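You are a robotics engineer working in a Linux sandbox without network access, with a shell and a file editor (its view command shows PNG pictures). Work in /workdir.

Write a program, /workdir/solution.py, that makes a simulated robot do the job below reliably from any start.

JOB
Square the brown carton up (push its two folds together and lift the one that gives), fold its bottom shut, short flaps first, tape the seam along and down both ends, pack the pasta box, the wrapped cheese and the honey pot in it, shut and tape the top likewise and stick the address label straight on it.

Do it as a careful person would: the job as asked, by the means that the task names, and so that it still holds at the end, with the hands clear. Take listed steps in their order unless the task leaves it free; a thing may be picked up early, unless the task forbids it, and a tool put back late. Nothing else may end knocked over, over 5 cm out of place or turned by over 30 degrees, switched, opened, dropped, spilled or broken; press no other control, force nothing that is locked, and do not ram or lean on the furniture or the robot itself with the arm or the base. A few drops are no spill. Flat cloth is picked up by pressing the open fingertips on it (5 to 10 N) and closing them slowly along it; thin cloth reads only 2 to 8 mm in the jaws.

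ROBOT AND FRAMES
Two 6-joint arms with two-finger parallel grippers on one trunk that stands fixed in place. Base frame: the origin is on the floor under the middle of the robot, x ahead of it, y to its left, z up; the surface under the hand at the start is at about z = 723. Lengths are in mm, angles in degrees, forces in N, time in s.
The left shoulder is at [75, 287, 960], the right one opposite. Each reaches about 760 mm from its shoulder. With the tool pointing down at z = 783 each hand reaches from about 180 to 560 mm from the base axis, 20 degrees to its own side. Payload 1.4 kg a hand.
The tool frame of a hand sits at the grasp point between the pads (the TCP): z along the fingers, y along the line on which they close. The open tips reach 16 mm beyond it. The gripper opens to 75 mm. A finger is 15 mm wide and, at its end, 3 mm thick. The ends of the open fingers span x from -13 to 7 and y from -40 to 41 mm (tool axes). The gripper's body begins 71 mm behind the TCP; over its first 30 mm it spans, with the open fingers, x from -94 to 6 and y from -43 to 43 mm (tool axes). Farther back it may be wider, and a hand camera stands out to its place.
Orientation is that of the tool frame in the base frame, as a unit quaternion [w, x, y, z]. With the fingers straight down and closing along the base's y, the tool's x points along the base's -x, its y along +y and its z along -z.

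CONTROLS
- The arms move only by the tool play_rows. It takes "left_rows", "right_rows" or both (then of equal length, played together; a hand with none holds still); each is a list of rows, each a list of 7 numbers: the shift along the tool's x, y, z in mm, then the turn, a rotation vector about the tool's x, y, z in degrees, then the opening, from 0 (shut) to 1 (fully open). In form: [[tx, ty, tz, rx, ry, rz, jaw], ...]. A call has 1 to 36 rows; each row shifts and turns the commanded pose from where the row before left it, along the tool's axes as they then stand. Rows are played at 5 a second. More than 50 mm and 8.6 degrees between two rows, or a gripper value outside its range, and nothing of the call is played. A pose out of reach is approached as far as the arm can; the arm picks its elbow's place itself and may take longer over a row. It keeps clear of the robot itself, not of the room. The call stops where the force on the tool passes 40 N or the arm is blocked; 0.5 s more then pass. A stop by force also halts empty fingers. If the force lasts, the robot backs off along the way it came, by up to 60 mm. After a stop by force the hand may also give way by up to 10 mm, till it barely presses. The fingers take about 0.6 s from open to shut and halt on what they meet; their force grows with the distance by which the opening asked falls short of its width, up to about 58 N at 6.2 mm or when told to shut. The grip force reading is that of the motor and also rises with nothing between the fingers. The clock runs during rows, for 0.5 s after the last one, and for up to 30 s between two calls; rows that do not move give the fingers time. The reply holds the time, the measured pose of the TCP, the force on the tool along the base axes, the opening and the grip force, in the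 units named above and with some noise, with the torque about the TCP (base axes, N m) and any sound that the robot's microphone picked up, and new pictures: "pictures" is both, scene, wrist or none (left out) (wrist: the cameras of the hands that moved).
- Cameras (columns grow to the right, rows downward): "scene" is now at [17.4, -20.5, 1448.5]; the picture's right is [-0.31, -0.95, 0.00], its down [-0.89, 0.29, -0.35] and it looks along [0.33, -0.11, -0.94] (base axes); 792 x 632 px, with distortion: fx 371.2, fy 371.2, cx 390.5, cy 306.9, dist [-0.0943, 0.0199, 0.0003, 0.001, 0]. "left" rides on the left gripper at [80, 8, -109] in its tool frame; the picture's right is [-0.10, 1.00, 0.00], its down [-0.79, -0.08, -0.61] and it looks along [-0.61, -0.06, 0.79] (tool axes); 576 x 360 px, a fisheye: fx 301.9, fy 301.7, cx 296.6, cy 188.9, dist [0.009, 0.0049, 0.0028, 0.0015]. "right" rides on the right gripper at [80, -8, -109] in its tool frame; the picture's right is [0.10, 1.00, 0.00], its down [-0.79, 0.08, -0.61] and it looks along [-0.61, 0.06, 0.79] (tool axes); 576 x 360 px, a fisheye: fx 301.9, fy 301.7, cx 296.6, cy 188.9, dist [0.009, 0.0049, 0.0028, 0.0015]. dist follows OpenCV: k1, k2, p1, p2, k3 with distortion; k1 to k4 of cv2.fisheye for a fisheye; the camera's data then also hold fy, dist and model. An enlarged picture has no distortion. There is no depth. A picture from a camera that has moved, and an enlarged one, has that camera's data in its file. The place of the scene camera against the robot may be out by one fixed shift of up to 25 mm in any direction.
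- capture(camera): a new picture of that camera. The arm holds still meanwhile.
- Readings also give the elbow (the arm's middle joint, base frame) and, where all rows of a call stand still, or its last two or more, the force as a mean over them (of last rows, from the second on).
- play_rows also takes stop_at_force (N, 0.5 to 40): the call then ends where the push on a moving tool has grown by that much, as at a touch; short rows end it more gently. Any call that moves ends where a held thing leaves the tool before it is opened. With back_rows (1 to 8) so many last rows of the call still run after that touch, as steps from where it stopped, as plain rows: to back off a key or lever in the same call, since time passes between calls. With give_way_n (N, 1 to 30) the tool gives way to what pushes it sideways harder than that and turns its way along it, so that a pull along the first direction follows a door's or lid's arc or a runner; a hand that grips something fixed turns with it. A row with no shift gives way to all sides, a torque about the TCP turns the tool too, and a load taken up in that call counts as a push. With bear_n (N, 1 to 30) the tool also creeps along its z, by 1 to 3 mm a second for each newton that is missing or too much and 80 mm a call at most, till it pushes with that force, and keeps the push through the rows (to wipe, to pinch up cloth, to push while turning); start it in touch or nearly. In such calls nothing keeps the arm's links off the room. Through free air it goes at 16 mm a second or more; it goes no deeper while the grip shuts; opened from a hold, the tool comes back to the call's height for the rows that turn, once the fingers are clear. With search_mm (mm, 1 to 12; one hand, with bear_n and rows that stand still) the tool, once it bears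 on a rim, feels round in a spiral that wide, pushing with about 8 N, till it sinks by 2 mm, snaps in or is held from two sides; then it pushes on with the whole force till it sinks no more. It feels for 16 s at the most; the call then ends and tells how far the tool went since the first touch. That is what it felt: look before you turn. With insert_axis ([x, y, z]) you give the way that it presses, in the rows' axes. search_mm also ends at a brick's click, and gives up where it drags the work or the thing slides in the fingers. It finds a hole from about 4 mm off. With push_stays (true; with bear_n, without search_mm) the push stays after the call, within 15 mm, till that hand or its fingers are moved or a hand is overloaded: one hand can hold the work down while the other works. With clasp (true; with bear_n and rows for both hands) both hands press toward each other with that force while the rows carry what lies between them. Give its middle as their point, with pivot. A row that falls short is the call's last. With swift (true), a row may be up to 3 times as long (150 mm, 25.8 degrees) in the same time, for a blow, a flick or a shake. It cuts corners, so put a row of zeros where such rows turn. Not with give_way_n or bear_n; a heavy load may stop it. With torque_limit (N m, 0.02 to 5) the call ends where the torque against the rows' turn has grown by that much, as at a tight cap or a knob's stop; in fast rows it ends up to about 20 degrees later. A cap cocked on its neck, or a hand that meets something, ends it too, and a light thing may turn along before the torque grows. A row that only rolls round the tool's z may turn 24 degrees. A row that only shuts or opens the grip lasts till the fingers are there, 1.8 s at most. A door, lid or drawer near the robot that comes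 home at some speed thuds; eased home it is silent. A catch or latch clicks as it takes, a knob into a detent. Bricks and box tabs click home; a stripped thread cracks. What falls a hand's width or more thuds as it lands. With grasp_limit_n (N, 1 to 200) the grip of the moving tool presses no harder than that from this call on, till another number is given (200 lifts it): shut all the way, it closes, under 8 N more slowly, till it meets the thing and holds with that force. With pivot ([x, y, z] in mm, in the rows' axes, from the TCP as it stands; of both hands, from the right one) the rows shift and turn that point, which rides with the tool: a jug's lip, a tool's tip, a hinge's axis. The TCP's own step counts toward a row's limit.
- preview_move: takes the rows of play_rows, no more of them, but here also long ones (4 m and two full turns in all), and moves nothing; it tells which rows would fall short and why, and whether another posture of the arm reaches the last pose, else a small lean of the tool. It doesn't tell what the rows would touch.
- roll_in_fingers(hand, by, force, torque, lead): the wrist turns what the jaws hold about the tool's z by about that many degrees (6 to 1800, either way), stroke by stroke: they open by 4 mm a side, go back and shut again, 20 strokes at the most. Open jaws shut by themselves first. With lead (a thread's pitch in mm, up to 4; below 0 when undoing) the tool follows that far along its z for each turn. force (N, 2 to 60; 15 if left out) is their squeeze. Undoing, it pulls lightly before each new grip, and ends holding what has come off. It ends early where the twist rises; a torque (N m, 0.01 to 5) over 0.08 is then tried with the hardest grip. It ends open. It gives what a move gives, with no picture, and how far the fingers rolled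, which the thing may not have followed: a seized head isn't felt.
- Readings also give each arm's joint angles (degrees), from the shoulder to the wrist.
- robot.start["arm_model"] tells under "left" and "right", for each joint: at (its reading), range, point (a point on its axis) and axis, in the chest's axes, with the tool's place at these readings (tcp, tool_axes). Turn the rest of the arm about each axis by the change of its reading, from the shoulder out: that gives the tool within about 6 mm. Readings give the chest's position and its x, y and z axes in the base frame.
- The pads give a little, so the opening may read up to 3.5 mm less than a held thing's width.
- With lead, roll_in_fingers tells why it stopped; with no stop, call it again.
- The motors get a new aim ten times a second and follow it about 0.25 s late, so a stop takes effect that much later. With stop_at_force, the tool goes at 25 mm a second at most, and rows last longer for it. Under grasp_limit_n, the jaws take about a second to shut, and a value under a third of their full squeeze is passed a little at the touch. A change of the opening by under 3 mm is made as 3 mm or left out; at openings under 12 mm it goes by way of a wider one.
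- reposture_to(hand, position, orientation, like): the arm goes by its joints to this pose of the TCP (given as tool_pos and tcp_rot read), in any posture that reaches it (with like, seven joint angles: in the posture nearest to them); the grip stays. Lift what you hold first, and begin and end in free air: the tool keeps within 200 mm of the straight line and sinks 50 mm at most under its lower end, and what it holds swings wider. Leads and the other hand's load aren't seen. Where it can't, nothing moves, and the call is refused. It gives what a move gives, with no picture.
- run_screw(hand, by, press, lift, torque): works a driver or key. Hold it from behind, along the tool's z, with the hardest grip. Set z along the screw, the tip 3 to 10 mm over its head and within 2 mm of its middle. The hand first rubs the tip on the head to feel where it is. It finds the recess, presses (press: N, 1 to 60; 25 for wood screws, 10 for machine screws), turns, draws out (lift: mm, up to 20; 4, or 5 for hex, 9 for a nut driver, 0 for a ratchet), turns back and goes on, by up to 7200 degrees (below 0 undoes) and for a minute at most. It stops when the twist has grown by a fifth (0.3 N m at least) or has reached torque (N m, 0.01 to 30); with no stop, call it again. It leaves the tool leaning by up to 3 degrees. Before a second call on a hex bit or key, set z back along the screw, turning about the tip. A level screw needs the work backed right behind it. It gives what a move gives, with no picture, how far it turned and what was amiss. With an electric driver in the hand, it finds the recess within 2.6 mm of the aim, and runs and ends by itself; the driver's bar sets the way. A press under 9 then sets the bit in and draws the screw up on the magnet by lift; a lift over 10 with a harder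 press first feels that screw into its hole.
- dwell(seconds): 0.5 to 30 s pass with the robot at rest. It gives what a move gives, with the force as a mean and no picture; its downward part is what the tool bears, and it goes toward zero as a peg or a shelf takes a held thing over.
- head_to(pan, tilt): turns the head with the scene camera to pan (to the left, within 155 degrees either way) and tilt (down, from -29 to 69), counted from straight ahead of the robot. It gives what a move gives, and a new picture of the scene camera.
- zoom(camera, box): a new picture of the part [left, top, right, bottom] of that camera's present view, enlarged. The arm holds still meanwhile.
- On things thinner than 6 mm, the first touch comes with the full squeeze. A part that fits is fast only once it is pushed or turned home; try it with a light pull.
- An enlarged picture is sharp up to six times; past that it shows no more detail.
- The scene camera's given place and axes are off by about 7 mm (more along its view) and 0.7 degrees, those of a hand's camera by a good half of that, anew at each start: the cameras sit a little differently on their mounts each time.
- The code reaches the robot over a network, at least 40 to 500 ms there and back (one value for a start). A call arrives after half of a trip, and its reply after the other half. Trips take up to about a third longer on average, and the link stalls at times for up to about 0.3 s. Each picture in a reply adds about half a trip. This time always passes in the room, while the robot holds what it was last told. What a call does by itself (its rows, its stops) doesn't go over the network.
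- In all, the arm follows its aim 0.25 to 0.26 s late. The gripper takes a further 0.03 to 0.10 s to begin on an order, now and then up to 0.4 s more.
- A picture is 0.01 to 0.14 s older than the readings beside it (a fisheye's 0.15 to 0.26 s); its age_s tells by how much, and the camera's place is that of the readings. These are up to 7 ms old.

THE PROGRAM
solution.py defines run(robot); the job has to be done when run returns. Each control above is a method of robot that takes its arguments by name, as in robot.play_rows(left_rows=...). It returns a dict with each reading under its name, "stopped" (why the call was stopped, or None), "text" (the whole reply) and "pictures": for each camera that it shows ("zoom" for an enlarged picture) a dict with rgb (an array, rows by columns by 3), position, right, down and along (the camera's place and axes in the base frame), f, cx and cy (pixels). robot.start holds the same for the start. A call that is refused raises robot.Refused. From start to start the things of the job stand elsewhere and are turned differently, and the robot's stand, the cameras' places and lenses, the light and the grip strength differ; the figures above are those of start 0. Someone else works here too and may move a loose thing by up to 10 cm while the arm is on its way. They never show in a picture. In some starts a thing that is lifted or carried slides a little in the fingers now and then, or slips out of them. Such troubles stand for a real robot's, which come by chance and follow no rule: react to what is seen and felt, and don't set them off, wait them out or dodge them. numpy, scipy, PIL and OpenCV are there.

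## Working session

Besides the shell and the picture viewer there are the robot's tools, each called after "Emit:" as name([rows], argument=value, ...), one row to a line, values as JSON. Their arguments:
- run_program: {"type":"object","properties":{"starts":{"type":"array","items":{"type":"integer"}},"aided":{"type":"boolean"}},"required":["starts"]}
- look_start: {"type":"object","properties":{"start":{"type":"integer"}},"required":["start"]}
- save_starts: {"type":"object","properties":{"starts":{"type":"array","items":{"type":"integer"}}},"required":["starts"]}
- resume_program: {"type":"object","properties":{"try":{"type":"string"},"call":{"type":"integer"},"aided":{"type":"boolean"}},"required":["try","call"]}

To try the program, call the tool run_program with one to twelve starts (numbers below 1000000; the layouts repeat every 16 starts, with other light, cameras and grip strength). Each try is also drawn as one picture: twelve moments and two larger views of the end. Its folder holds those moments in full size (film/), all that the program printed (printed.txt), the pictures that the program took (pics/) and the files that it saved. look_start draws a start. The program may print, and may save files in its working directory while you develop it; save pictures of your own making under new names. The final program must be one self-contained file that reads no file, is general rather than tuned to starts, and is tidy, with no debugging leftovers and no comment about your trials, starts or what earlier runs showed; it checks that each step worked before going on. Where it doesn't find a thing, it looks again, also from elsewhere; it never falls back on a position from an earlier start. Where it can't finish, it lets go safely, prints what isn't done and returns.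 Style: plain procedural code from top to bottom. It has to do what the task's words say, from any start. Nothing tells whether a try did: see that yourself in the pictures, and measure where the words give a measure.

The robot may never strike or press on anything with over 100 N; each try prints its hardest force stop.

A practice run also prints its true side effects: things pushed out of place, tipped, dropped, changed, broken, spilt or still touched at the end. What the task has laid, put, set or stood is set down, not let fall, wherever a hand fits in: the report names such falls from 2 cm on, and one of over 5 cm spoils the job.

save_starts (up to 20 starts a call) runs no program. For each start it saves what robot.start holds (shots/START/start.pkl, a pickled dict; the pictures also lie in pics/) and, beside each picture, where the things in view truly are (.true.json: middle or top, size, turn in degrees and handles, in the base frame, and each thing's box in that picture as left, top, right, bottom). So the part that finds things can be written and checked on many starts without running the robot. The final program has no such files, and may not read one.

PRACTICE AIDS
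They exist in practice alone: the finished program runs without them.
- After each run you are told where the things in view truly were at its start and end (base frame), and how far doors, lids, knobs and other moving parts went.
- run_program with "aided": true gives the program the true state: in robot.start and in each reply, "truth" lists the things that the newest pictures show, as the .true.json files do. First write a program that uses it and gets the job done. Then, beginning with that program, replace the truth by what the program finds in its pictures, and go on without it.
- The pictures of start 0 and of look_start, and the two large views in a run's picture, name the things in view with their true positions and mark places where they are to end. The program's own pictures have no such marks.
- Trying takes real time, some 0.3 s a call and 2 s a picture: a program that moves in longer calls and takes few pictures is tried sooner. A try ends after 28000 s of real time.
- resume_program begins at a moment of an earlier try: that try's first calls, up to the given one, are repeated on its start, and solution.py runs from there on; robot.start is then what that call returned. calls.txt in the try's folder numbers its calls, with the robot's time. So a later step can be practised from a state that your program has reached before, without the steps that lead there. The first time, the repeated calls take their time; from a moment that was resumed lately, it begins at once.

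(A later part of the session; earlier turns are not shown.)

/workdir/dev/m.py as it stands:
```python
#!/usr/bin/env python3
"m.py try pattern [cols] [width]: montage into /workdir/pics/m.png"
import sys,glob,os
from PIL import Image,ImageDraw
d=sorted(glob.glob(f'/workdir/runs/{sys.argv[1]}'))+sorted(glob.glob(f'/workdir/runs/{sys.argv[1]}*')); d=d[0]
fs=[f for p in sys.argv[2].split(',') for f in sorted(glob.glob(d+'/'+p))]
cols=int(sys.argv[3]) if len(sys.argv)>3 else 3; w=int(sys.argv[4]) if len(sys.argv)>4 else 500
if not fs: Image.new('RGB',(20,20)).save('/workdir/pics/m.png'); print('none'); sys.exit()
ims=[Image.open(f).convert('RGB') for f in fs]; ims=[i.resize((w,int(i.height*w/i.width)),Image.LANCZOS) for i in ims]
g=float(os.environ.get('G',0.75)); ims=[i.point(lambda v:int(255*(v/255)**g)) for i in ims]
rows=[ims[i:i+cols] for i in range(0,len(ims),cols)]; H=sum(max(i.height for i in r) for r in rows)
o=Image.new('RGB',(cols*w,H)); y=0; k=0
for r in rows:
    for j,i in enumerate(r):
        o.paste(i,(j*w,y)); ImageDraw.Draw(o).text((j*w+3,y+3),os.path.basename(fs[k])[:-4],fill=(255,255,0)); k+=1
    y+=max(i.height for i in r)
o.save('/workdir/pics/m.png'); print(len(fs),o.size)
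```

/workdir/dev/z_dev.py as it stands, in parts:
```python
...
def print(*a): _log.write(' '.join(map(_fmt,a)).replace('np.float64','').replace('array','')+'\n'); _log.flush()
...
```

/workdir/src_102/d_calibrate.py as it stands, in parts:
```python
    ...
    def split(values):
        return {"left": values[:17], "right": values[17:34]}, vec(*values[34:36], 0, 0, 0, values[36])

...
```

```bash
cd /workdir && cat src/h_turn.py; sed -n '/MARK tape_top/,$p' runs/109_start67/log.txt | cut -c1-220 | head -90
```

```text
# ---------------------------------------------------------------- turning the carton

PINCH = vec(3, 0, 16)


def flap_grip(hand, carton, flap, offset, slant):
    """A pinch on a flap, in the carton's own frame. The fingers come slanting from the hand's side, their roots clear of its edge."""
    middle, own, half = boards(carton)[flap]
    out, along, _ = own.T
    inward = along * np.sign(-SIDE[hand] * along[1])
    axes = frame(inward * sin(slant) - out * cos(slant), np.cross(out, inward))
    place = middle + out * (half[0] - np.clip(86 * cos(slant) - 13, 19, 28)) + inward * offset
    return carton["axes"].T @ (place - carton["middle"]), carton["axes"].T @ axes


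def gripping(carton, grip, up=0, jaw=0):
    return way(carton["middle"] + carton["axes"] @ grip[0] + Z * up, carton["axes"] @ grip[1], jaw, PINCH)


def drawn_back(point, distance, up=0, **changes):
    return shifted(point, Z * up - point["axes"][:, 2] * distance, **changes)


def camera_room(hand, carton, point):
    """How far the hand's camera stays from the carton."""
    camera = carried(hand_balls(hand, 0)[:3], point["place"] - point["axes"] @ point["at"], point["axes"])
    return gap_to_solids(camera, boards(carton).values())


def tumble_ways(carton, flap, place, yaw, hand, offset, slant, dip):
    """Way points for standing a lying carton on its far end: to reach its flap, to pinch it, to carry it and to leave it."""
    grip, middle = flap_grip(hand, carton, flap, offset, slant), carton["middle"]
    old_yaw = heading(boards(carton)[flap][1][:, 0]) + 180
    ahead, across = turn(Z * old_yaw)[:, :2].T
    edge = vec(*middle[:2], MAT_Z) + ahead * max(ahead @ (m - middle) + np.abs(ahead @ a) @ half for m, a, half in boards(carton).values())

    def tilted(angle):
        return moved(carton, edge + turn(across * angle) @ (middle - edge), turn(across * angle))

    dipped = gripping(tilted(dip), grip)["axes"]
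    pinch = [{**gripping(tilted(dip * part), grip, jaw=jaw), "axes": dipped} for part, jaw in ((0, 50), (0.5, 20), (0.7, 0))]
    poses = [moved(carton, tilted(dip)["middle"] + (place - tilted(dip)["middle"]) * min(1, 1.3 * t),
                   turn(Z * wrapped(yaw - old_yaw) * t) @ turn(across * (dip + (90 - dip) * t))) for t in np.linspace(0, 1, 6)]
    carry, end = [gripping(pose, grip, 30) for pose in poses], gripping(poses[-1], grip)
    leave = [{**end, "jaw": 30}, drawn_back(end, 25, 40, jaw=30), drawn_back(end, 60, 45, jaw=30)]
    return [drawn_back(pinch[0], 75), pinch[0]], pinch[1:], carry + [end], leave


def plan_tumble(carton, flap, place, yaw):
    """The hand and the way points that suit a tumble best; nothing if the flap is out of reach."""
    def worth(choice):
        ways = sum(tumble_ways(carton, flap, place, yaw, *choice), [])
        held = gripping(carton, flap_grip(choice[0], carton, flap, *choice[1:3]))
        return min(ease(choice[0], ways, surroundings()), camera_room(choice[0], carton, held))

    edge, leans = boards(carton)[flap][2][1] - 117, ((60, 15), (60, 25), (65, 15), (65, 25), (60, 35), (65, 35), (70, 25), (70, 35))
    choice, value = choose([(hand, offset - edge, slant, dip) for slant, dip in leans for offset in (-10, -35, -60) for hand in SIDE], worth, 3.5)
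    #D print('  tumble', choice, round(value))
    return (choice[0], *tumble_ways(carton, flap, place, yaw, *choice)) if value >= 0 else None


def tumble(hand, reach, pinch, carry, leave):
    """Takes the lying carton by the flap at its upper near edge and stands it on its far end."""
    travel(hand, reach[0])
    if has_moved(WORLD["carton"]):
        return
    settle(hand, within=2)
    move({hand: reach[1:]}, mm=12)
    move({hand: pinch}, mm=6, deg=3, grasp_limit_n=30, rest=0.6)
    #D tell('pinch', read_gap(hand), off(hand)); shot('pinch', where(hand), 130)
    if not 0.8 < read_gap(hand) < 9:
        return move({hand: pinch[::-1] + reach[::-1]}, mm=8)
    move({hand: carry[:-1]}, mm=15, deg=4, rest=0.6)
    settle(hand, within=3)
    #D tell('carried', read_gap(hand), off(hand))
    move({hand: carry[-1:]}, mm=5, rest=0.4)
    move({hand: leave[:1]}, rest=0.6)
    move({hand: leave[1:]}, mm=15)


def stand_on_far_end(place, yaw):
    """Stands the lying carton up, with its seam at the heading if that can be done in one go."""
    carton = WORLD["carton"]
    side = max(range(4), key=lambda side: wall(carton, side)[0][2])
    across = 90 * (side in (LEFT, RIGHT))
    yaw = yaw if abs(yaw - across) < 30 else across
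    plan = plan_tumble(carton, (side, -1), place, yaw - across)
    if plan:
        tumble(*plan)
        look_at_carton(flipped(carton, place, yaw), shear=4, or_else=[carton], anyhow=True)
    elif across and abs(yaw_of(carton)) < 35:
        lean_tube(carry_tube(take_tube(carton)), 96)
    else:
        raise Trouble("the carton's flap is out of reach")


def true_up():
    """Twists the standing carton square by its short flaps."""
    def holding(hand, pitch, shear, up, jaw):
        middle, own, half = boards(carton)[FAR if hand == "left" else NEAR, 1]
        return way(middle + own[:, 0] * (half[0] - 28) + Z * up, pointing(hand, pitch, yaw=yaw_of(carton) - 90 - shear), jaw, PINCH)

    def move_both(*steps, **options):
        move({hand: [holding(hand, pitch, *step) for step in steps] for hand in SIDE}, **options)

    beyond = 0
    for _ in range(4):
        carton = WORLD["carton"]
        shear = carton["shear"]
        if abs(shear) < 2.5 or carton["upper"].max() > 25:
            return
        beyond -= 0.5 * shear
        pitch = choose((14, 20, 26, 32), lambda pitch: min(ease(hand, [holding(hand, pitch, shear, 55, 40)]) for hand in SIDE), 4)[0]
        for hand in SIDE:
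            travel(hand, holding(hand, pitch, shear, 55, 40), rest=0)
        if not has_moved(carton):
            settle(*SIDE, within=2)
            move_both((shear, 0, 40), mm=12, rest=0.4)
            move_both((shear, 0, 0), grasp_limit_n=30, rest=0.8)
            move_both((shear, 7, 0), (beyond, 7, 0), mm=4, deg=2, rest=3)
            #D tell('twist', beyond, read_gap('left'), read_gap('right'), off('left'), off('right'))
            move_both((0, 7, 0), (0, 0, 0), mm=4, deg=2, rest=0.4)
            move_both((0, 0, 30), rest=0.6)
            move_both((0, 55, 30), mm=14)
        look_at_carton({**carton, "shear": shear / 2}, shear=4)


def swing_round(place, yaw):
    """Lifts the standing carton by a long flap and sets it down at a place, with its seam at a heading."""
    carton = WORLD["carton"]
    poses = [moved(carton, carton["middle"] + (place - carton["middle"]) * t, turn(Z * 1.04 * (yaw - yaw_of(carton)) * t)) for t in np.linspace(0, 1, 6)]

    def ways(offset, slant):
        grip = flap_grip("right", carton, (RIGHT, 1), offset, slant)
        first, last = gripping(carton, grip, jaw=40), gripping(poses[-1], grip, jaw=30)
        return [drawn_back(first, 50, 35), first], [gripping(pose, grip, 20) for pose in poses], [last, drawn_back(last, 50, 45)]

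    choice, value = choose([(offset, slant) for slant in (60, 50, 40) for offset in (-10, -35)], lambda c: ease("right", sum(ways(*c), [])))
    #D print('  swing', choice, round(value))
    reach, carry, leave = ways(*choice)
    travel("right", reach[0])
    if not has_moved(carton):
        settle("right", within=2)
        move({"right": reach[1:]}, mm=14)
        move({"right": [aim("right", jaw=0)]}, grasp_limit_n=30, rest=0.6)
        #D tell('pinch', read_gap('right'), off('right'))
        if 0.8 < read_gap("right") < 9:
            move({"right": carry}, mm=15, deg=4, rest=0.6)
            settle("right", within=2)
            move({"right": [{**leave[0], "jaw": 0}]}, mm=5, rest=0.4)
            WORLD["carton"] = poses[-1]
        move({"right": [aim("right", jaw=30)]}, rest=0.6)
        move({"right": [drawn_back(aim("right"), 50, 45)]}, mm=15)
    look_at_carton(or_else=[carton], anyhow=True)


MARK tape_top 700 t 1408 23:28
  saw label 1 [764. 295.] 5 err [  4. -10.] -1 0.58 0.83 105
  label (68, 0) 0.54 0.70 89 [-0.3 -0.2  0. ]
  shut #709 (('true', ([296., 176.,  20.]), 80, 0), [794.0, 796.0]) gap 0.0 54.7 [ 4.  2. 12.] [-0. -1. -1.] [ 2. -1. -0.]
  track 0.63 109 [0.4 0.2 0. ] 0.2 | [526.  47. 776.] 16 [526.  54. 776.] yaw 16
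  lay #719 (('true', ([296., 176.,  20.]), 80, 0), [794.0, 796.0]) gap 0.0 54.7 [ 1. -1.  5.] [-0. -1. -0.] [ 1. -0. -1.]
  stance (20, 50, -90) 7.2
  press #724 (('true', ([296., 176.,  20.]), 80, 0), [794.0, 796.0]) gap 0.0 0.0 [ 0. -1.  4.] [-1.  2. -6.] [7. 4. 8.]
  carton #739 [526.  47. 776.] yaw 15 sh -2 [92. 92. 90. 90.] 0.79 0.79 c1.00 | [526.  54. 776.] yaw 16 wall 88 B 90 90 90 90 T 100 90 90 90
  stuck [56.3 23.6  0. ] -0.0 0.43 0.34
  done #741 (('true', ([296., 176.,  20.]), 80, 0), [794.0, 796.0]) gap 9.9 0.0 [ 3.  3. -1.] [ 2. -2. -3.] [ 4. -4.  2.]
  saw label 1 [764. 295.] 5 err [  4. -10.] -1 0.58 0.83 105
  label (68, 0) 0.53 0.70 88 [-0.2 -0.1  0. ]
  shut #754 (('true', ([296., 176.,  20.]), 80, 0), [794.0, 796.0]) gap 0.0 0.0 [ 2.  3. 12.] [ 1. -1. -2.] [ 1. -0. -0.]
  track 0.64 104 [-0.   0.2  0. ] -0.1 | [526.  47. 776.] 15 [526.  54. 776.] yaw 16
  lay #763 (('true', ([296., 176.,  20.]), 80, 0), [794.0, 796.0]) gap 0.0 0.0 [1. 1. 2.] [ 1. -1. -2.] [ 1.  0. -1.]
  stance (20, 50, -90) 7.3
  press #767 (('true', ([296., 176.,  20.]), 80, 0), [794.0, 796.0]) gap 0.0 0.0 [1. 1. 1.] [-1. -1. -6.] [6. 3. 8.]
  carton #782 [526.  47. 776.] yaw 15 sh -2 [92. 92. 90. 90.] 0.79 0.79 c1.00 | [526.  54. 776.] yaw 16 wall 88 B 90 90 90 90 T 100 90 90 90
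  stuck [-6.9 23.6  0. ] 0.0 0.38 0.36
  done #784 (('true', ([296., 176.,  20.]), 80, 0), [794.0, 796.0]) gap 9.9 0.0 [ 4.  3. -3.] [ 3. -3. -3.] [ 5. -5.  3.]
  saw label 1 [764. 295.] 5 err [  4. -10.] -1 0.58 0.84 105
  label (68, 0) 0.53 0.76 88 [-0.3 -0.2  0. ]
  shut #796 (('true', ([296., 176.,  20.]), 80, 0), [794.0, 796.0]) gap 0.0 0.0 [ 3. -0. 10.] [ 1. -2. -2.] [ 2. -2.  0.]
  track 0.62 107 [0.5 0.2 0. ] -0.0 | [526.  47. 776.] 15 [526.  54. 776.] yaw 16
  lay #805 (('true', ([296., 176.,  20.]), 80, 0), [794.0, 796.0]) gap 0.0 0.0 [-0.  1.  1.] [ 1. -2. -2.] [ 2. -0. -0.]
  stance (20, 50, -90) 7.5
  press #813 (('true', ([296., 176.,  20.]), 80, 0), [794.0, 796.0]) gap 0.0 0.0 [-1.  1.  0.] [-2.  2. -6.] [6. 3. 7.]
  carton #828 [526.  47. 776.] yaw 15 sh -2 [92. 92. 90. 90.] 0.79 0.79 c1.00 | [526.  54. 776.] yaw 16 wall 88 B 90 90 90 90 T 100 90 90 90
  stuck [56.8 23.6  0. ] 0.0 0.44 0.37
  done #830 (('true', ([296., 176.,  20.]), 80, 0), [794.0, 796.0]) gap 9.9 0.0 [ 4.  6. -2.] [ 4. -2. -4.] [ 5. -4.  3.]
  saw label 1 [764. 295.] 5 err [  4. -10.] -1 0.58 0.84 105
  label (68, 0) 0.53 0.75 88 [-0.3 -0.2  0. ]
  shut #842 (('true', ([296., 176.,  20.]), 80, 0), [794.0, 796.0]) gap 0.8 0.0 [ 5.  1. 12.] [ 3. -2. -4.] [ 2. -1. -0.]
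  track 0.65 104 [0.4 0.3 0. ] -0.1 | [526.  47. 776.] 15 [526.  54. 776.] yaw 16
  lay #851 (('true', ([296., 176.,  20.]), 80, 0), [794.0, 796.0]) gap 0.8 0.0 [0. 1. 2.] [ 3. -2. -3.] [ 2. -0.  0.]
  stance (20, 50, -90) 7.4
  press #857 (('true', ([296., 176.,  20.]), 80, 0), [794.0, 796.0]) gap 0.8 0.0 [-0.  2.  2.] [ 1.  4. -7.] [6. 3. 8.]
RETRY stick_label 870 the label is not on the carton
  fail #871 [ 3.  6. -3.] [ 3.  2. -4.] [-2. -2. -1.] [-5. -2. -4.] | [526.  54. 776.] yaw 16 wall 88 B 90 90 90 90 T 100 90 90 90
Trouble while stick_label: the label is not on the carton.
  carton #877 [525.  47. 776.] yaw 15 sh -2 [92. 92. 90. 90.] 0.78 0.78 c1.00 | [526.  54. 776.] yaw 16 wall 88 B 90 90 90 90 T 100 90 90 90
  carton #878 [526.  47. 776.] yaw 15 sh -2 [92. 92. 90. 90.] 0.79 0.79 c1.00 | [526.  54. 776.] yaw 16 wall 88 B 90 90 90 90 T 100 90 90 90
  stuck [56.3 23.7  0. ] 0.2 0.45 0.35
  done #880 (('true', ([296., 176.,  20.]), 80, 0), [794.0, 796.0]) gap 24.6 0.0 [-0.  2. -3.] [ 6. -1. -4.] [ 6. -5.  3.]
  saw label 1 [764. 295.] 5 err [  4. -10.] -1 0.58 0.83 105
  label (68, 0) 0.53 0.75 89 [-0.3 -0.2  0. ]
  TEXT 890 stopped in row 8 (left hand): the force on the tool passed its limit at 40 N (the readings are from after the stop); the commanded pose is now the measured one
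RETRY stick_label 890 stopped in row 8 (left hand): the force on the tool passed its limit at 40 N (the readings are from after the 
  fail #891 [0. 0. 0.] [ 6. -1. -4.] [ 6. -2. -2.] [ 1. -1.  1.] | [526.  54. 776.] yaw 16 wall 88 B 90 90 90 90 T 100 90 90 90
Trouble while stick_label: stopped in row 8 (left hand): the force on the tool passed its limit at 40 N (the readings are from after the stop); the commanded pose is now the measured one.
  carton #899 [526.  47. 776.] yaw 15 sh -2 [92. 92. 90. 90.] 0.79 0.79 c1.00 | [526.  54. 776.] yaw 16 wall 88 B 90 90 90 90 T 100 90 90 90
  carton #900 [526.  47. 776.] yaw 15 sh -2 [92. 92. 90. 90.] 0.79 0.79 c1.00 | [526.  54. 776.] yaw 16 wall 88 B 90 90 90 90 T 100 90 90 90
  stuck [56.3 23.6  0. ] -0.0 0.45 0.36
  done #902 (('true', ([299., 176.,  20.]), 80, 0), [794.0, 796.0]) gap 44.6 0.0 [ 2.  5. -3.] [ 3. -0. -2.] [-3.  2. -1.]
  saw label 1 [767. 295.] 5 err [  4. -11.] -1 0.58 0.84 105
  label (68, 0) 0.53 0.71 90 [-0.2 -0.2  0. ]
  shut #912 (('true', ([300., 176.,  26.]), 80, 0), [795.0, 809.0]) gap 0.3 0.0 [2. 2. 8.] [ 3. -1. -3.] [-0.  1. -1.]
  track 0.57 101 [-0.2  0.3  0. ] -0.1 | [526.  47. 776.] 15 [526.  54. 776.] yaw 16
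  lay #920 (('true', ([ 2., 42., 62.]), 90, 2), [827.0, 846.0]) gap 0.3 0.0 [1. 2. 2.] [ 3. -1. -3.] [ 0.  1. -0.]
  stance (20, 50, -90) 7.4
  press #927 (('true', ([ 3., 41., 60.]), 90, 2), [828.0, 845.0]) gap 0.3 0.0 [1. 2. 2.] [ 0.  3. -5.] [5. 2. 9.]
  carton #942 [526.  47. 776.] yaw 15 sh -2 [92. 92. 90. 90.] 0.74 0.74 c1.00 | [525.  54. 776.] yaw 16 wall 88 B 90 90 90 90 T 100 90 90 90
  stuck [0.8 3.8 0. ] -0.4 0.79 1.00
  done #944 (('true', ([ 2., 42., 52.]), 90, 0), [828.0, 828.0]) gap 10.4 0.0 [1. 1. 1.] [12. -4. -4.] [ 6. -4.  4.]
MARK stick_label 947 t 1964 23:41
END
```

```bash
cd /workdir && cat src/n_label.py; ls runs/109_start67/s7* runs/109_start67/s8* runs/109_start67/s9* | head -60; grep -h "shut #" runs/109*/log.txt | cut -c1-140
```

```text
# ---------------------------------------------------------------- the label

LABEL_ASIDE, LABEL_GRIP = 38, -41


def label_way(place, axes, pitch, swing, jaw=0):
    """The left fingertips at a place, nearly level and one above the other, for a label that has these axes."""
    return way(place, axes @ pointing("left", pitch, 0, -90, swing), jaw)


def laying_ways(carton, pitch, swing):
    """The label's free end comes down first, and the rest is laid toward the robot."""
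    return [label_way(on_top(carton, LABEL_GRIP + ahead, LABEL_ASIDE, up), carton["axes"], pitch, swing)
            for ahead, up in ((24, 95), (21, 58), (10, 36), (3, 19), (0, 6))]


def take_label():
    """Pinches the end of the label that juts from the feeder and peels it off; gives the hand's pitch and swing."""
    def pinch(label, pitch, swing):
        return label_way(label["place"] + label["axes"] @ vec(LABEL_GRIP, 0, 74), label["axes"], pitch, swing, 30)

    def worth(choice):
        solids = surroundings(but="label") + carton_solids() + obstacles()[:1]
        return min(ease("left", [drawn_back(pinch(label, *choice), *back) for back in ((0, 0), (50, 0), (50, 70))], solids),
                   ease("left", laying_ways(WORLD["carton"], *choice)))

    for _ in range(4):
        label = find_thing("label")
        choice = choose([(pitch, swing) for swing in (0, -6, 6, -12, 12, -18, 18, -24, 24) for pitch in (68, 62)], worth, 8)[0]
        travel("left", drawn_back(pinch(label, *choice), 50), rest=1)
        now = locate_again(close_picture("label", label), "label", label, 15)
        #D print('  label', choice, '%.2f %.2f' % (now['share'], now['colour']), now['count'], now['place'] - label['place'])
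        if now["count"] < 20 or now["share"] > 0.4 and norm(now["place"] - label["place"]) < 6:
            settle("left", within=1.5)
            move({"left": [pinch(label, *choice)]}, mm=8, rest=1)
            move({"left": [aim("left", jaw=0)]}, grasp_limit_n=20, rest=1)
            #D lab('shut')
            move({"left": [aim("left", up * Z - back * label["axes"][:, 0]) for back, up in ((3, 15), (10, 35), (25, 60), (45, 95))]}, mm=6)
            balls = np.array([(x, 30, z, 24) for x in (-20, 20) for z in (50, 90)], float)
            ARM["left"]["load"] = {"name": "label", "weight": 0, "middle": TIP, "balls": balls, "stance": choice}
            return choice
    raise Trouble("the label is not caught")


def lay_label(choice):
    travel("left", laying_ways(WORLD["carton"], *choice)[0])
    path = laying_ways(track_carton(WORLD["carton"]), *choice)
    move({"left": path[:1]}, rest=0.6)
    settle("left", within=1.5)
    move({"left": path[1:]}, mm=5, rest=0.4)
    ARM["left"]["load"]["balls"] = np.zeros((0, 4))
    #D lab('lay')


def smooth_label():
    """Presses the label's far end down, draws the left finger out from under its near end, and strokes it flat."""
    carton, left_arm = WORLD["carton"], body_balls("left", read_joints("left"), 0)

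    def finger(stance, along, aside=0, up=0, newtons=7):
        axes = pointing("right", *stance, yaw_of(carton))
        return way(on_top(carton, along, LABEL_ASIDE + aside, up), axes, 0, TIP + vec(8, 3, 0) * np.tanh(-4 * axes[2]), -newtons * Z * (up == 0))

    def worth(stance):
        strokes = [finger(stance, along, aside, up) for along in (-52, 52) for aside in (-25, 25) for up in (0, 40)]
        pressing = [body_balls("right", joints_at("right", finger(stance, along)), 0) for along in (46, 24)]
        return min(ease("right", strokes), ease("right", strokes, surroundings()) + 5, gap_to_balls(np.vstack(pressing), left_arm) / 5)

    stance, value = choose([(pitch, roll, spin) for spin in (-90, -80) for roll in (50, 43) for pitch in (20, 16, 24, 12)], worth, 6)
    #D print('  stance', stance, value)
    travel("right", finger(stance, 46, 0, 40))
    settle("right", within=2)
    move({"right": [finger(stance, 46, 0, 3), finger(stance, 46), finger(stance, 26)]}, mm=5, rest=0.4)
    #D lab('press')
    move({"left": [aim("left", jaw=10)]}, rest=0.8)
    ARM["left"]["load"] = None
    WORLD["placed"].append("label")
    move({"left": [aim("left", -45 * carton["axes"][:, 0])]}, mm=5)
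    move({"left": [drawn_back(aim("left"), 40, 40)]})
    park("left")
    move({"right": [finger(stance, -54), finger(stance, -54, 0, 20)]}, mm=6)
    for aside, start, end in ((25, 50, -54), (-25, 50, -54), (0, 10, 54)):
        move({"right": [finger(stance, start, aside, 20), finger(stance, start, aside, 3)]}, mm=14)
        move({"right": [finger(stance, start, aside), finger(stance, end, aside), finger(stance, end, aside, 20)]}, mm=7)
    move({"right": [aim("right", 50 * Z)]})


def label_askew():
    """By how many degrees the label on the carton is askew; nothing if none is seen there."""
    carton = look_at_carton(flaps=0)
    spot = on_top(carton, 0, LABEL_ASIDE)
    label = locate(scene_picture(spot, 170), "stuck label", spot, 44, yaw_of(carton) + np.arange(-20, 21, 4), 4, spot[2])
    #D print('  stuck', (label['place'] - spot) @ carton['axes'], label['yaw'] - yaw_of(carton), '%.2f %.2f' % (label['share'], label['colour'])); lab('done'); shot('end', spot, 190)
    return abs(label["yaw"] - yaw_of(carton)) if label["colour"] > 0.4 and label["share"] > 0.4 else None


def stick_label():
    for _ in range(4):
        askew = label_askew() if "label" in WORLD["placed"] else None
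        if askew is not None:
            if askew > 5:
                print(f"The label is on, but askew by {askew:.0f} degrees.")
            return
        lay_label(ARM["left"]["load"]["stance"] if ARM["left"]["load"] else take_label())
        smooth_label()
    raise Trouble("the label is not on the carton")
runs/109_start67/s710_shut.jpg
runs/109_start67/s720_lay.jpg
runs/109_start67/s725_press.jpg
runs/109_start67/s739_carton.jpg
runs/109_start67/s742_done.jpg
runs/109_start67/s743_end.jpg
runs/109_start67/s755_shut.jpg
runs/109_start67/s764_lay.jpg
runs/109_start67/s768_press.jpg
runs/109_start67/s782_carton.jpg
runs/109_start67/s785_done.jpg
runs/109_start67/s786_end.jpg
runs/109_start67/s797_shut.jpg
runs/109_start67/s806_lay.jpg
runs/109_start67/s814_press.jpg
runs/109_start67/s828_carton.jpg
runs/109_start67/s831_done.jpg
runs/109_start67/s832_end.jpg
runs/109_start67/s843_shut.jpg
runs/109_start67/s852_lay.jpg
runs/109_start67/s858_press.jpg
runs/109_start67/s872_fail.jpg
runs/109_start67/s877_carton.jpg
runs/109_start67/s878_carton.jpg
runs/109_start67/s881_done.jpg
runs/109_start67/s882_end.jpg
runs/109_start67/s892_fail.jpg
runs/109_start67/s899_carton.jpg
runs/109_start67/s900_carton.jpg
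runs/109_start67/s903_done.jpg
runs/109_start67/s904_end.jpg
runs/109_start67/s913_shut.jpg
runs/109_start67/s921_lay.jpg
runs/109_start67/s928_press.jpg
runs/109_start67/s942_carton.jpg
runs/109_start67/s945_done.jpg
runs/109_start67/s946_end.jpg
  shut #698 (('true', ([ 18., 212.,  28.]), 79, 0), [795.0, 812.0]) gap 0.4 54.8 [2. 1. 8.] [2. 1. 2.] [-2.  1.  0.]
  shut #642 (('true', ([170., 153.,  28.]), 78, 4), [795.0, 813.0]) gap 0.2 54.7 [ 3. -1.  9.] [ 3. -0.  1.] [-2.  2. -0.]
  shut #646 (('true', ([279., 176.,  26.]), 85, 1), [795.0, 808.0]) gap 0.3 54.8 [ 2. -1. 10.] [ 2.  2. -2.] [ 1. -0. -0.]
  shut #709 (('true', ([296., 176.,  20.]), 80, 0), [794.0, 796.0]) gap 0.0 54.7 [ 4.  2. 12.] [-0. -1. -1.] [ 2. -1. -0.]
  shut #754 (('true', ([296., 176.,  20.]), 80, 0), [794.0, 796.0]) gap 0.0 0.0 [ 2.  3. 12.] [ 1. -1. -2.] [ 1. -0. -0.]
  shut #796 (('true', ([296., 176.,  20.]), 80, 0), [794.0, 796.0]) gap 0.0 0.0 [ 3. -0. 10.] [ 1. -2. -2.] [ 2. -2.  0.]
  shut #842 (('true', ([296., 176.,  20.]), 80, 0), [794.0, 796.0]) gap 0.8 0.0 [ 5.  1. 12.] [ 3. -2. -4.] [ 2. -1. -0.]
  shut #912 (('true', ([300., 176.,  26.]), 80, 0), [795.0, 809.0]) gap 0.3 0.0 [2. 2. 8.] [ 3. -1. -3.] [-0.  1. -1.]
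  shut #631 (('true', ([131., 251.,  26.]), -86, 0), [795.0, 809.0]) gap 0.0 55.0 [-1.  3.  7.] [ 4.  1. -3.] [-2.  2. -1.]
  shut #635 (('true', ([122., 237.,  26.]), 85, 0), [795.0, 809.0]) gap 0.3 54.9 [ 1. -0.  6.] [-0. -3.  3.] [-2.  0. -1.]
  shut #629 (('true', ([220., 286.,  26.]), 70, 0), [795.0, 809.0]) gap 0.3 54.7 [ 4. -2.  7.] [-1. -1. -4.] [ 2. -2. -1.]
  shut #635 (('true', ([211., 168.,  26.]), 51, 0), [795.0, 808.0]) gap 0.3 54.9 [ 3. -3.  7.] [-1. -1.  1.] [-1.  2. -0.]
  shut #616 (('true', ([ 87., 347.,  28.]), 52, 4), [795.0, 812.0]) gap 0.2 54.7 [ 3. -2.  8.] [-0. -2.  0.] [-2.  2. -1.]
  shut #640 (('true', ([215., 220.,  26.]), 70, 0), [795.0, 809.0]) gap 0.3 54.9 [ 3. -1.  8.] [ 1.  1. -3.] [-2.  0. -1.]
  shut #633 (('true', ([146., 213.,  26.]), 72, 0), [795.0, 809.0]) gap 0.2 54.8 [2. 3. 6.] [-1.  1. -3.] [-2.  2. -0.]
```

```bash
cd /workdir && python3 - <<'E'
import cv2,numpy as np
fs=['runs/109_start67/s710_shut.jpg','runs/109_start67/s843_shut.jpg','runs/109_start67/s913_shut.jpg','runs/109_start67/s892_fail.jpg']
import glob
fs+=glob.glob('runs/109_start66/s*shut.jpg')+glob.glob('runs/109_start73/s*shut.jpg')
ims=[cv2.resize(cv2.imread(f),(520,420)) for f in fs]
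cv2.imwrite('pics/m.png',np.vstack([np.hstack(ims[:3]),np.hstack(ims[3:6])]))
E
grep -h "saw label" runs/109*/log.txt runs/107*/log.txt | cut -c1-100 | uniq
```

```text
  saw label 1 [484. 201.] 0 err [4. 1.] 0 0.58 0.83 105
  saw label 1 [484. 202.] 0 err [4. 2.] 0 0.54 0.83 105
  saw label 1 [641. 184.] 2 err [ 7. -0.] -1 0.64 0.83 105
  saw label 1 [641. 184.] 2 err [ 7. -0.] -1 0.63 0.83 105
  saw label 1 [730. 291.] 11 err [ 1. -0.] -0 0.62 0.83 105
  saw label 1 [764. 295.] 5 err [  4. -10.] -1 0.58 0.83 105
  saw label 1 [764. 295.] 5 err [  4. -10.] -1 0.58 0.84 105
  saw label 1 [764. 295.] 5 err [  4. -10.] -1 0.58 0.83 105
  saw label 1 [767. 295.] 5 err [  4. -11.] -1 0.58 0.84 105
  saw label 1 [571. 273.] 20 err [ 9. -1.] -0 0.65 0.83 105
  saw label 1 [571. 309.] 9 err [ 2. -2.] -0 0.59 0.83 105
  saw label 1 [571. 309.] 9 err [ 2. -2.] -0 0.57 0.83 105
  saw label 3 [637. 350.] 0 err [ 7. -0.] -0 0.55 0.44 105
  saw label 1 [643. 388.] -4 err [-4. -1.] 0 0.57 0.82 105
  saw label 1 [643. 388.] -4 err [-4. -1.] 0 0.58 0.83 105
  saw label 1 [671. 277.] -23 err [ 6. -2.] -1 0.59 0.82 105
  saw label 1 [522. 418.] -25 err [ 1. -3.] -0 0.54 0.78 105
  saw label 1 [521. 418.] -25 err [ 0. -3.] -0 0.54 0.76 105
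  saw label 1 [666. 310.] -6 err [ 3. -3.] -1 0.61 0.82 105
  saw label 1 [666. 309.] -6 err [ 3. -4.] -1 0.61 0.82 105
  saw label 1 [585. 300.] -1 err [5. 0.] -1 0.62 0.83 105
  saw label 1 [585. 300.] -1 err [5. 0.] -1 0.61 0.83 105
  saw label 1 [488. 202.] 1 err [8. 2.] 1 0.52 0.83 105
  saw label 1 [730. 293.] 11 err [1. 2.] -0 0.61 0.83 105
  saw label 1 [763. 297.] 5 err [ 3. -8.] -1 0.57 0.83 105
  saw label 1 [574. 272.] 20 err [12. -2.] -0 0.62 0.83 105
  saw label 1 [574. 272.] 20 err [12. -2.] -0 0.63 0.83 105
  saw label 1 [571. 308.] 8 err [ 2. -3.] -1 0.63 0.83 105
  saw label 1 [571. 308.] 8 err [ 2. -3.] -1 0.60 0.83 105
  saw label 1 [543. 344.] -24 err [ 4. -3.] -1 0.51 0.59 105
  saw label 1 [543. 344.] -24 err [ 4. -3.] -1 0.50 0.69 105
  saw label 1 [558. 338.] -22 err [-6.  5.] 0 0.62 0.81 105
  saw label 1 [558. 338.] -22 err [-6.  5.] 0 0.62 0.82 105
  saw label 1 [641. 344.] -1 err [11. -6.] -1 0.58 0.81 105
  saw label 1 [641. 344.] -1 err [11. -6.] -1 0.57 0.82 105
  saw label 1 [642. 344.] -1 err [11. -6.] -1 0.57 0.82 105
  saw label 1 [644. 385.] -4 err [-3. -4.] -0 0.56 0.83 105
  saw label 1 [644. 385.] -4 err [-3. -4.] -0 0.54 0.81 105
  saw label 1 [587. 299.] -1 err [ 7. -1.] -1 0.61 0.84 105
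  saw label 1 [586. 299.] -1 err [ 6. -1.] -1 0.59 0.83 105
  saw label 1 [530. 296.] -1 err [-0. -4.] -1 0.63 0.83 105
  saw label 1 [530. 297.] -1 err [-0. -3.] -1 0.58 0.83 105
  saw label 1 [515. 360.] 7 err [4. 1.] -1 0.61 0.63 105
  saw label 1 [515. 360.] 7 err [4. 1.] -1 0.60 0.63 105
```

View /workdir/pics/m.png

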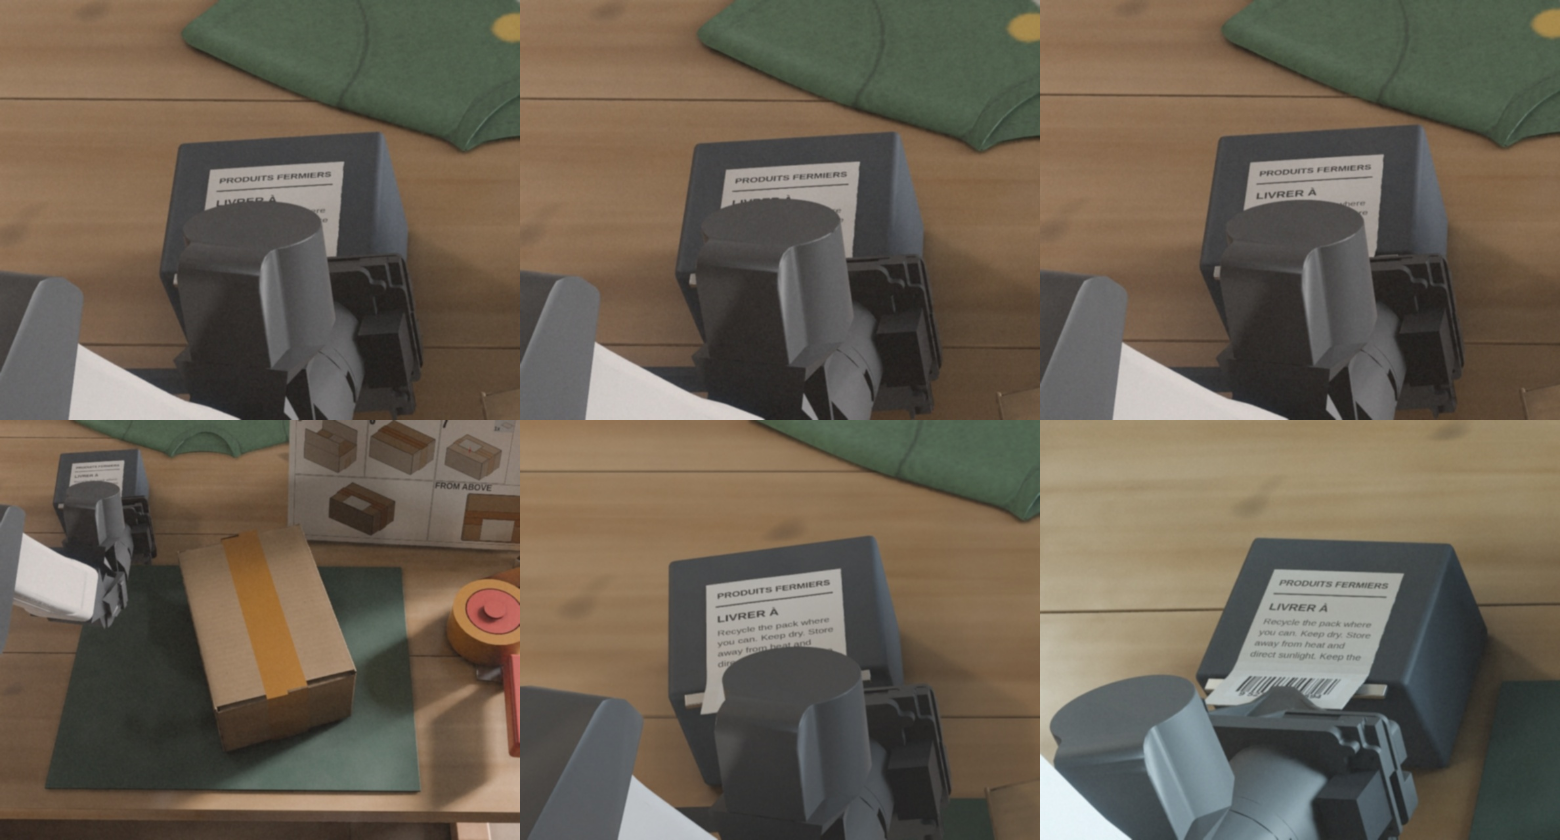

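```bash
cd /workdir && cat src/f_look.py; python3 - <<'E'
import glob,re
for d in sorted(glob.glob('runs/10[1-9]_*')+glob.glob('runs/09*')):
    try: L=open(d+'/log.txt').read().split('\n')
    except OSError: continue
    st='start'
    for i,l in enumerate(L):
        if l.startswith('MARK'): st=l.split()[1]
        m=re.match(r'\s+still ([\d.]+) (\d+) \[(.*)\]',l)
        if m:
            v=[float(x) for x in m[3].split()]
            if max(map(abs,v))>6 or float(m[1])<0.3: print(d,'after',st,l.strip(),'||',L[i+1].strip()[:110])
E
```

```text
# ---------------------------------------------------------------- finding things

# Where a thing is looked for first, from the middle of the mat, how far round there, and at which turns.
ZONES = {"pasta box": (vec(-30, 420, 0), vec(290, 240), np.arange(-90, 90, 6)),
         "wrapped cheese": (vec(-30, 420, 0), vec(290, 240), np.arange(-90, 90, 6)),
         "label": (vec(170, 330, 0), vec(200, 200), np.arange(-44, 45, 4)),
         "honey pot": (vec(-50, -440, 0), vec(220, 200), np.zeros(1)),
         "tape gun": (vec(-90, -320, 0), vec(150, 150), np.arange(-45, 46, 3))}


def turn_head(pan):
    if WORLD["pan"] != pan:
        WORLD["pan"], WORLD["view"] = pan, picture_from(call("head_to", pan=pan, tilt=58)["pictures"]["scene"])


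def locate_again(picture, name, thing, reach):
    turns = thing["yaw"] + np.arange(-6, 7, 3) if len(ZONES[name][2]) > 1 else [0]
    return locate(picture, name, thing["place"], reach, turns, 3, behind=carton_solids())


def close_picture(name, thing):
    points = placed(name, thing["place"], thing["axes"])[0]
    middle = (points.min(0) + points.max(0)) / 2
    return scene_picture(middle, norm(points - middle).max() + 60)


def find_thing(name):
    """Finds a thing with the scene camera. If in doubt, it looks farther round, with the head turned."""
    offset, reach, yaws = ZONES[name]
    middle, found = WORLD["mat"] + offset, []
    park()
    for pan, more in ((0, 0), (round(heading(middle) / 2), 100), (round(heading(middle)), 40)):
        turn_head(pan)
        rough = locate(scene_picture(middle, reach.max() + more + 110), name, middle, reach + more, yaws, 6)
        found.append(locate_again(close_picture(name, rough), name, rough, 9))
        if likeness(found[-1]) > 0.8:
            break
    turn_head(0)
    thing = max(found, key=lambda one: likeness(one) + 0.1 * (one is found[0]))
    #D seen_thing(name, thing, len(found))
    if likeness(thing) < 0.55:
        raise Trouble(f"the {name} is not to be seen")
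    WORLD["things"][name] = thing
    return thing


def confirmed(hand, name):
    """Looks at a thing with the camera of the hand over it; gives nothing if it may have been moved meanwhile.

    That camera judges best where the thing lies to its right or left, so only this is taken over.
    If it fails twice at one place, the scene camera has found the thing there twice and is right.
    """
    thing, picture = WORLD["things"][name], hand_picture(hand)
    now = locate(picture, name, thing["place"], 15, [thing["yaw"]], 3, behind=carton_solids())
    #D e = placed(name, now['place'], now['axes']); save(name, picture, e[0], e[2]); refresh(); seen_thing(name, now, 0); print('     shift', now['place'] - thing['place'])
    if likeness(now) > 0.48 and now["share"] > 0.4 and norm(now["place"] - thing["place"]) < 14:
        sideways = picture["axes"][:, 0] * (1, 1, 0)
        return {**thing, "place": thing["place"] + sideways * np.clip(sideways @ (now["place"] - thing["place"]), -7, 7)}
    doubted, WORLD["doubted"] = WORLD.get("doubted", 0), thing["place"]
    return thing if norm(thing["place"] - doubted) < 4 else None


def survey():
    for name in ZONES:
        find_thing(name)


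def look_at_flat(near):
    """The flat carton, looked for close to where it lay and, if it is not there, farther round."""
    for reach, swing, step in ((12, 6, 4), (130, 45, 7)):
        flat = locate(scene_picture(near["place"], 270 + reach), "flat carton", near["place"], reach,
                      near["yaw"] + np.arange(-swing, swing + 1, 3), step, MAT_Z)
        #D print('  flat', flat['place'][:2], flat['yaw'], '%.2f %.2f' % (flat['share'], flat['colour']), flat['count'])
        if flat["share"] > 0.55:
            return flat
    raise Trouble("the flat carton is not to be seen")


def flipped(carton, place, yaw):
    """The carton standing with its other end up."""
    return carton_at(place, turn(Z * yaw), carton["lower"], carton["upper"], -carton["shear"])


def all_poses(carton):
    """The carton on each of its faces, at headings all round."""
    place, ends = carton["middle"], sorted((carton["upper"], carton["lower"]), key=sum, reverse=True)
    standing = [carton_at(place, turn(Z * yaw), *order) for order in (ends, ends[::-1]) for yaw in range(-25, 111, 45)]
    return standing + [carton_at(place, turn(Z * yaw) @ axes, *ends) for axes in (ON_SIDE, ON_END) for yaw in range(-135, 181, 45)]


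def credit(picture, carton):
    """How well a fitted carton suits the picture: its edges are met, and the mat does not show where its boards are."""
    points = np.array([middle + axes @ (half * (i, j, 0)) for middle, axes, half in boards(carton).values() for i in (-0.5, 0.5) for j in (-0.5, 0.5)])
    return carton["share"] * min(1, np.mean(redness(picture, points) > WORLD["least red"]) / 0.7)


def look_at_carton(guess=None, shear=2, flaps=5, or_else=(), anyhow=False):
    """Parks the hands and finds the carton; shear and flaps tell how far the guess may be off in these.

    It may also be as in one of the guesses `or_else`, and with `anyhow` it may have tumbled into any pose.
    """
    def best(picture, guesses, reach, swing):
        found = [locate_carton(picture, one, reach, swing, shear, flaps) for one in guesses]
        return max(({**carton, "share": credit(picture, carton)} for carton in found), key=lambda carton: carton["share"])

    guess = WORLD["carton"] = guess or WORLD["carton"]
    park()
    picture = scene_picture(guess["middle"], 290)
    near, far = best(picture, [guess], 30, 10), best(picture, [guess, *or_else], 120, 25)
    carton = far if far["share"] > near["share"] + 0.04 else near
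    if carton["share"] < 0.5:
        poses = all_poses(guess) if anyhow else [moved(guess, guess["middle"], turn(Z * yaw)) for yaw in (0, -45, 45)]
        rough = best(scene_picture(guess["middle"], 480), poses, 240, 25)
        picture = scene_picture(rough["middle"], 290)
        far = best(picture, [rough], 10, 5)
        carton = far if far["share"] > carton["share"] + 0.04 else carton
    #D seen_carton(picture, guess, carton, near, far, shear, flaps)
    if carton["share"] < 0.38:
        raise Trouble("the carton is not as it should be")
    WORLD["carton"] = carton
    return carton


def look_at_top():
    """Finds the carton with its flaps folded; they may lie shut or stand ajar."""
    return look_at_carton({**WORLD["carton"], "upper": SHUT}, flaps=0, or_else=[{**WORLD["carton"], "upper": AJAR}])


def track_carton(guess):
    """Finds the carton close to a guess with the hands where they are; if they hide it, the guess stands."""
    now = locate_carton(scene_picture(guess["middle"], 290), guess, 20, 5, 0.3, 0)
    #D print('  track', '%.2f' % now['share'], now['count'], now['middle'] - guess['middle'], yaw_of(now) - yaw_of(guess), '|', now['middle'].round(), round(yaw_of(now)), true_carton())
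    WORLD["carton"] = now if now["count"] > 60 and now["share"] > 0.4 else guess
    return WORLD["carton"]


def has_moved(carton):
    """Whether the carton has left its place since it was found; the hands stay where they are."""
    now = locate_carton(scene_picture(carton["middle"], 290), carton, 5, 0, 0.3, 2)
    #D print('  still', '%.2f' % now['share'], now['count'], now['middle'] - carton['middle'])
    return now["count"] > 50 and (now["share"] < 0.6 * carton["share"] or norm(now["middle"] - carton["middle"]) > 9)
runs/109_start72 after tape_bottom still 0.53 139 [-10.8  -0.3   0. ] || carton #298 [437. 105. 851.] yaw -67 sh 1 [82. 90. 86. 90.] 0.28 0.59 c1.00 | [455.  87. 847.] yaw -90 wall 91
```

```bash
cd /workdir && ls runs/109_start72/s2[89]* && python3 dev/m.py 109_start72 "s29*.jpg" 3 520; sed -n '289,300p' runs/109_start72/calls.txt | cut -c1-200; cat runs/109_start72/printed.txt | head
```

```text
runs/109_start72/s291_carton.jpg
runs/109_start72/s298_carton.jpg
2 (1560, 414)
289 655.5 s play_rows
290 659.2 s play_rows
291 659.4 s zoom
292 672.2 s play_rows
293 675.5 s play_rows
294 675.7 s zoom
295 683.5 s play_rows
296 683.6 s zoom
297 686.7 s zoom
298 713.5 s zoom
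299 714.8 s capture
300 715.0 s zoom
```

View /workdir/pics/m.png

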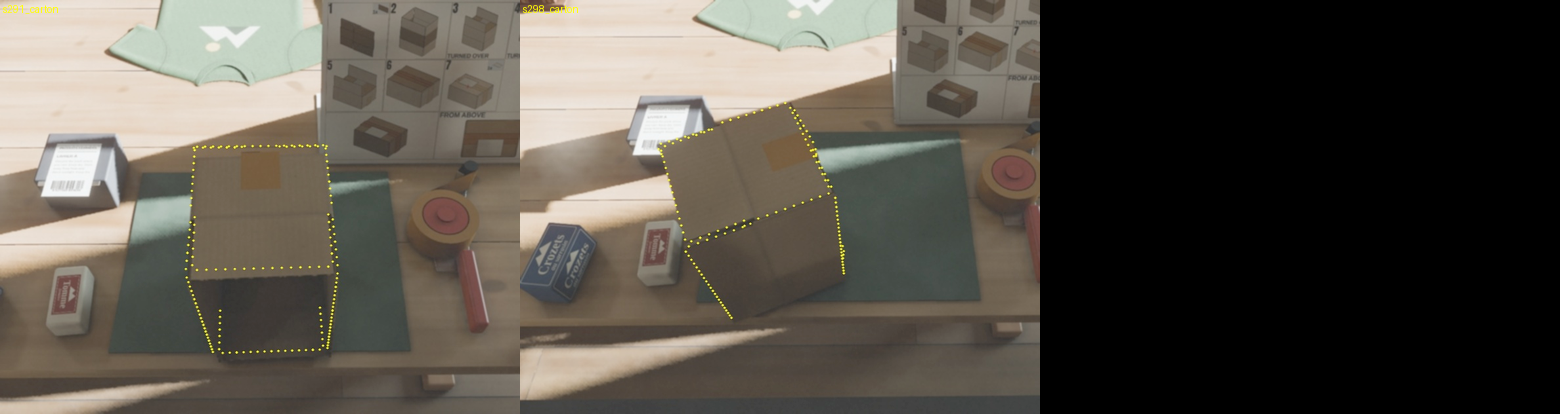

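```bash
cd /workdir && ls runs/109_start72/pics | sed -n '1,400p' | tr '\n' ' ' | cut -c1-200; ls runs/109_start72/pics | grep -E "^3[23]" | grep png | tr '\n' ' '; python3 - <<'E'
import cv2,numpy as np,glob
fs=sorted(glob.glob('/workdir/runs/109_start72/pics/3[3-4]*zoom*.png'))
print(fs)
E
```

```text
000_left.json 000_left.png 000_right.json 000_right.png 000_scene.json 000_scene.png 008_scene.json 008_scene.png 009_zoom.json 009_zoom.png 010_zoom.json 010_zoom.png 011_left.json 011_left.png 014_l
320_zoom.png 323_zoom.png 326_zoom.png 327_zoom.png 328_zoom.png 329_scene.png 330_zoom.png 333_zoom.png 334_scene.png 335_zoom.png 338_zoom.png 339_scene.png ['/workdir/runs/109_start72/pics/330_zoom.png', '/workdir/runs/109_start72/pics/333_zoom.png', '/workdir/runs/109_start72/pics/335_zoom.png', '/workdir/runs/109_start72/pics/338_zoom.png', '/workdir/runs/109_start72/pics/340_zoom.png', '/workdir/runs/109_start72/pics/343_zoom.png', '/workdir/runs/109_start72/pics/345_zoom.png', '/workdir/runs/109_start72/pics/348_zoom.png']
```

```bash
cd /workdir && ls runs/109_start72/pics | grep -E "^3[012]" | grep png | tr '\n' ' '; python3 - <<'E'
import cv2,numpy as np,glob
d='/workdir/runs/109_start72/pics/'
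ims=[cv2.resize(cv2.imread(d+f),(760,606)) for f in ['320_zoom.png','323_zoom.png']]
cv2.imwrite('/workdir/pics/m.png',np.hstack(ims))
E
```

```text
302_zoom.png 303_zoom.png 307_zoom.png 311_scene.png 313_scene.png 315_scene.png 320_zoom.png 323_zoom.png 326_zoom.png 327_zoom.png 328_zoom.png 329_scene.png 
```

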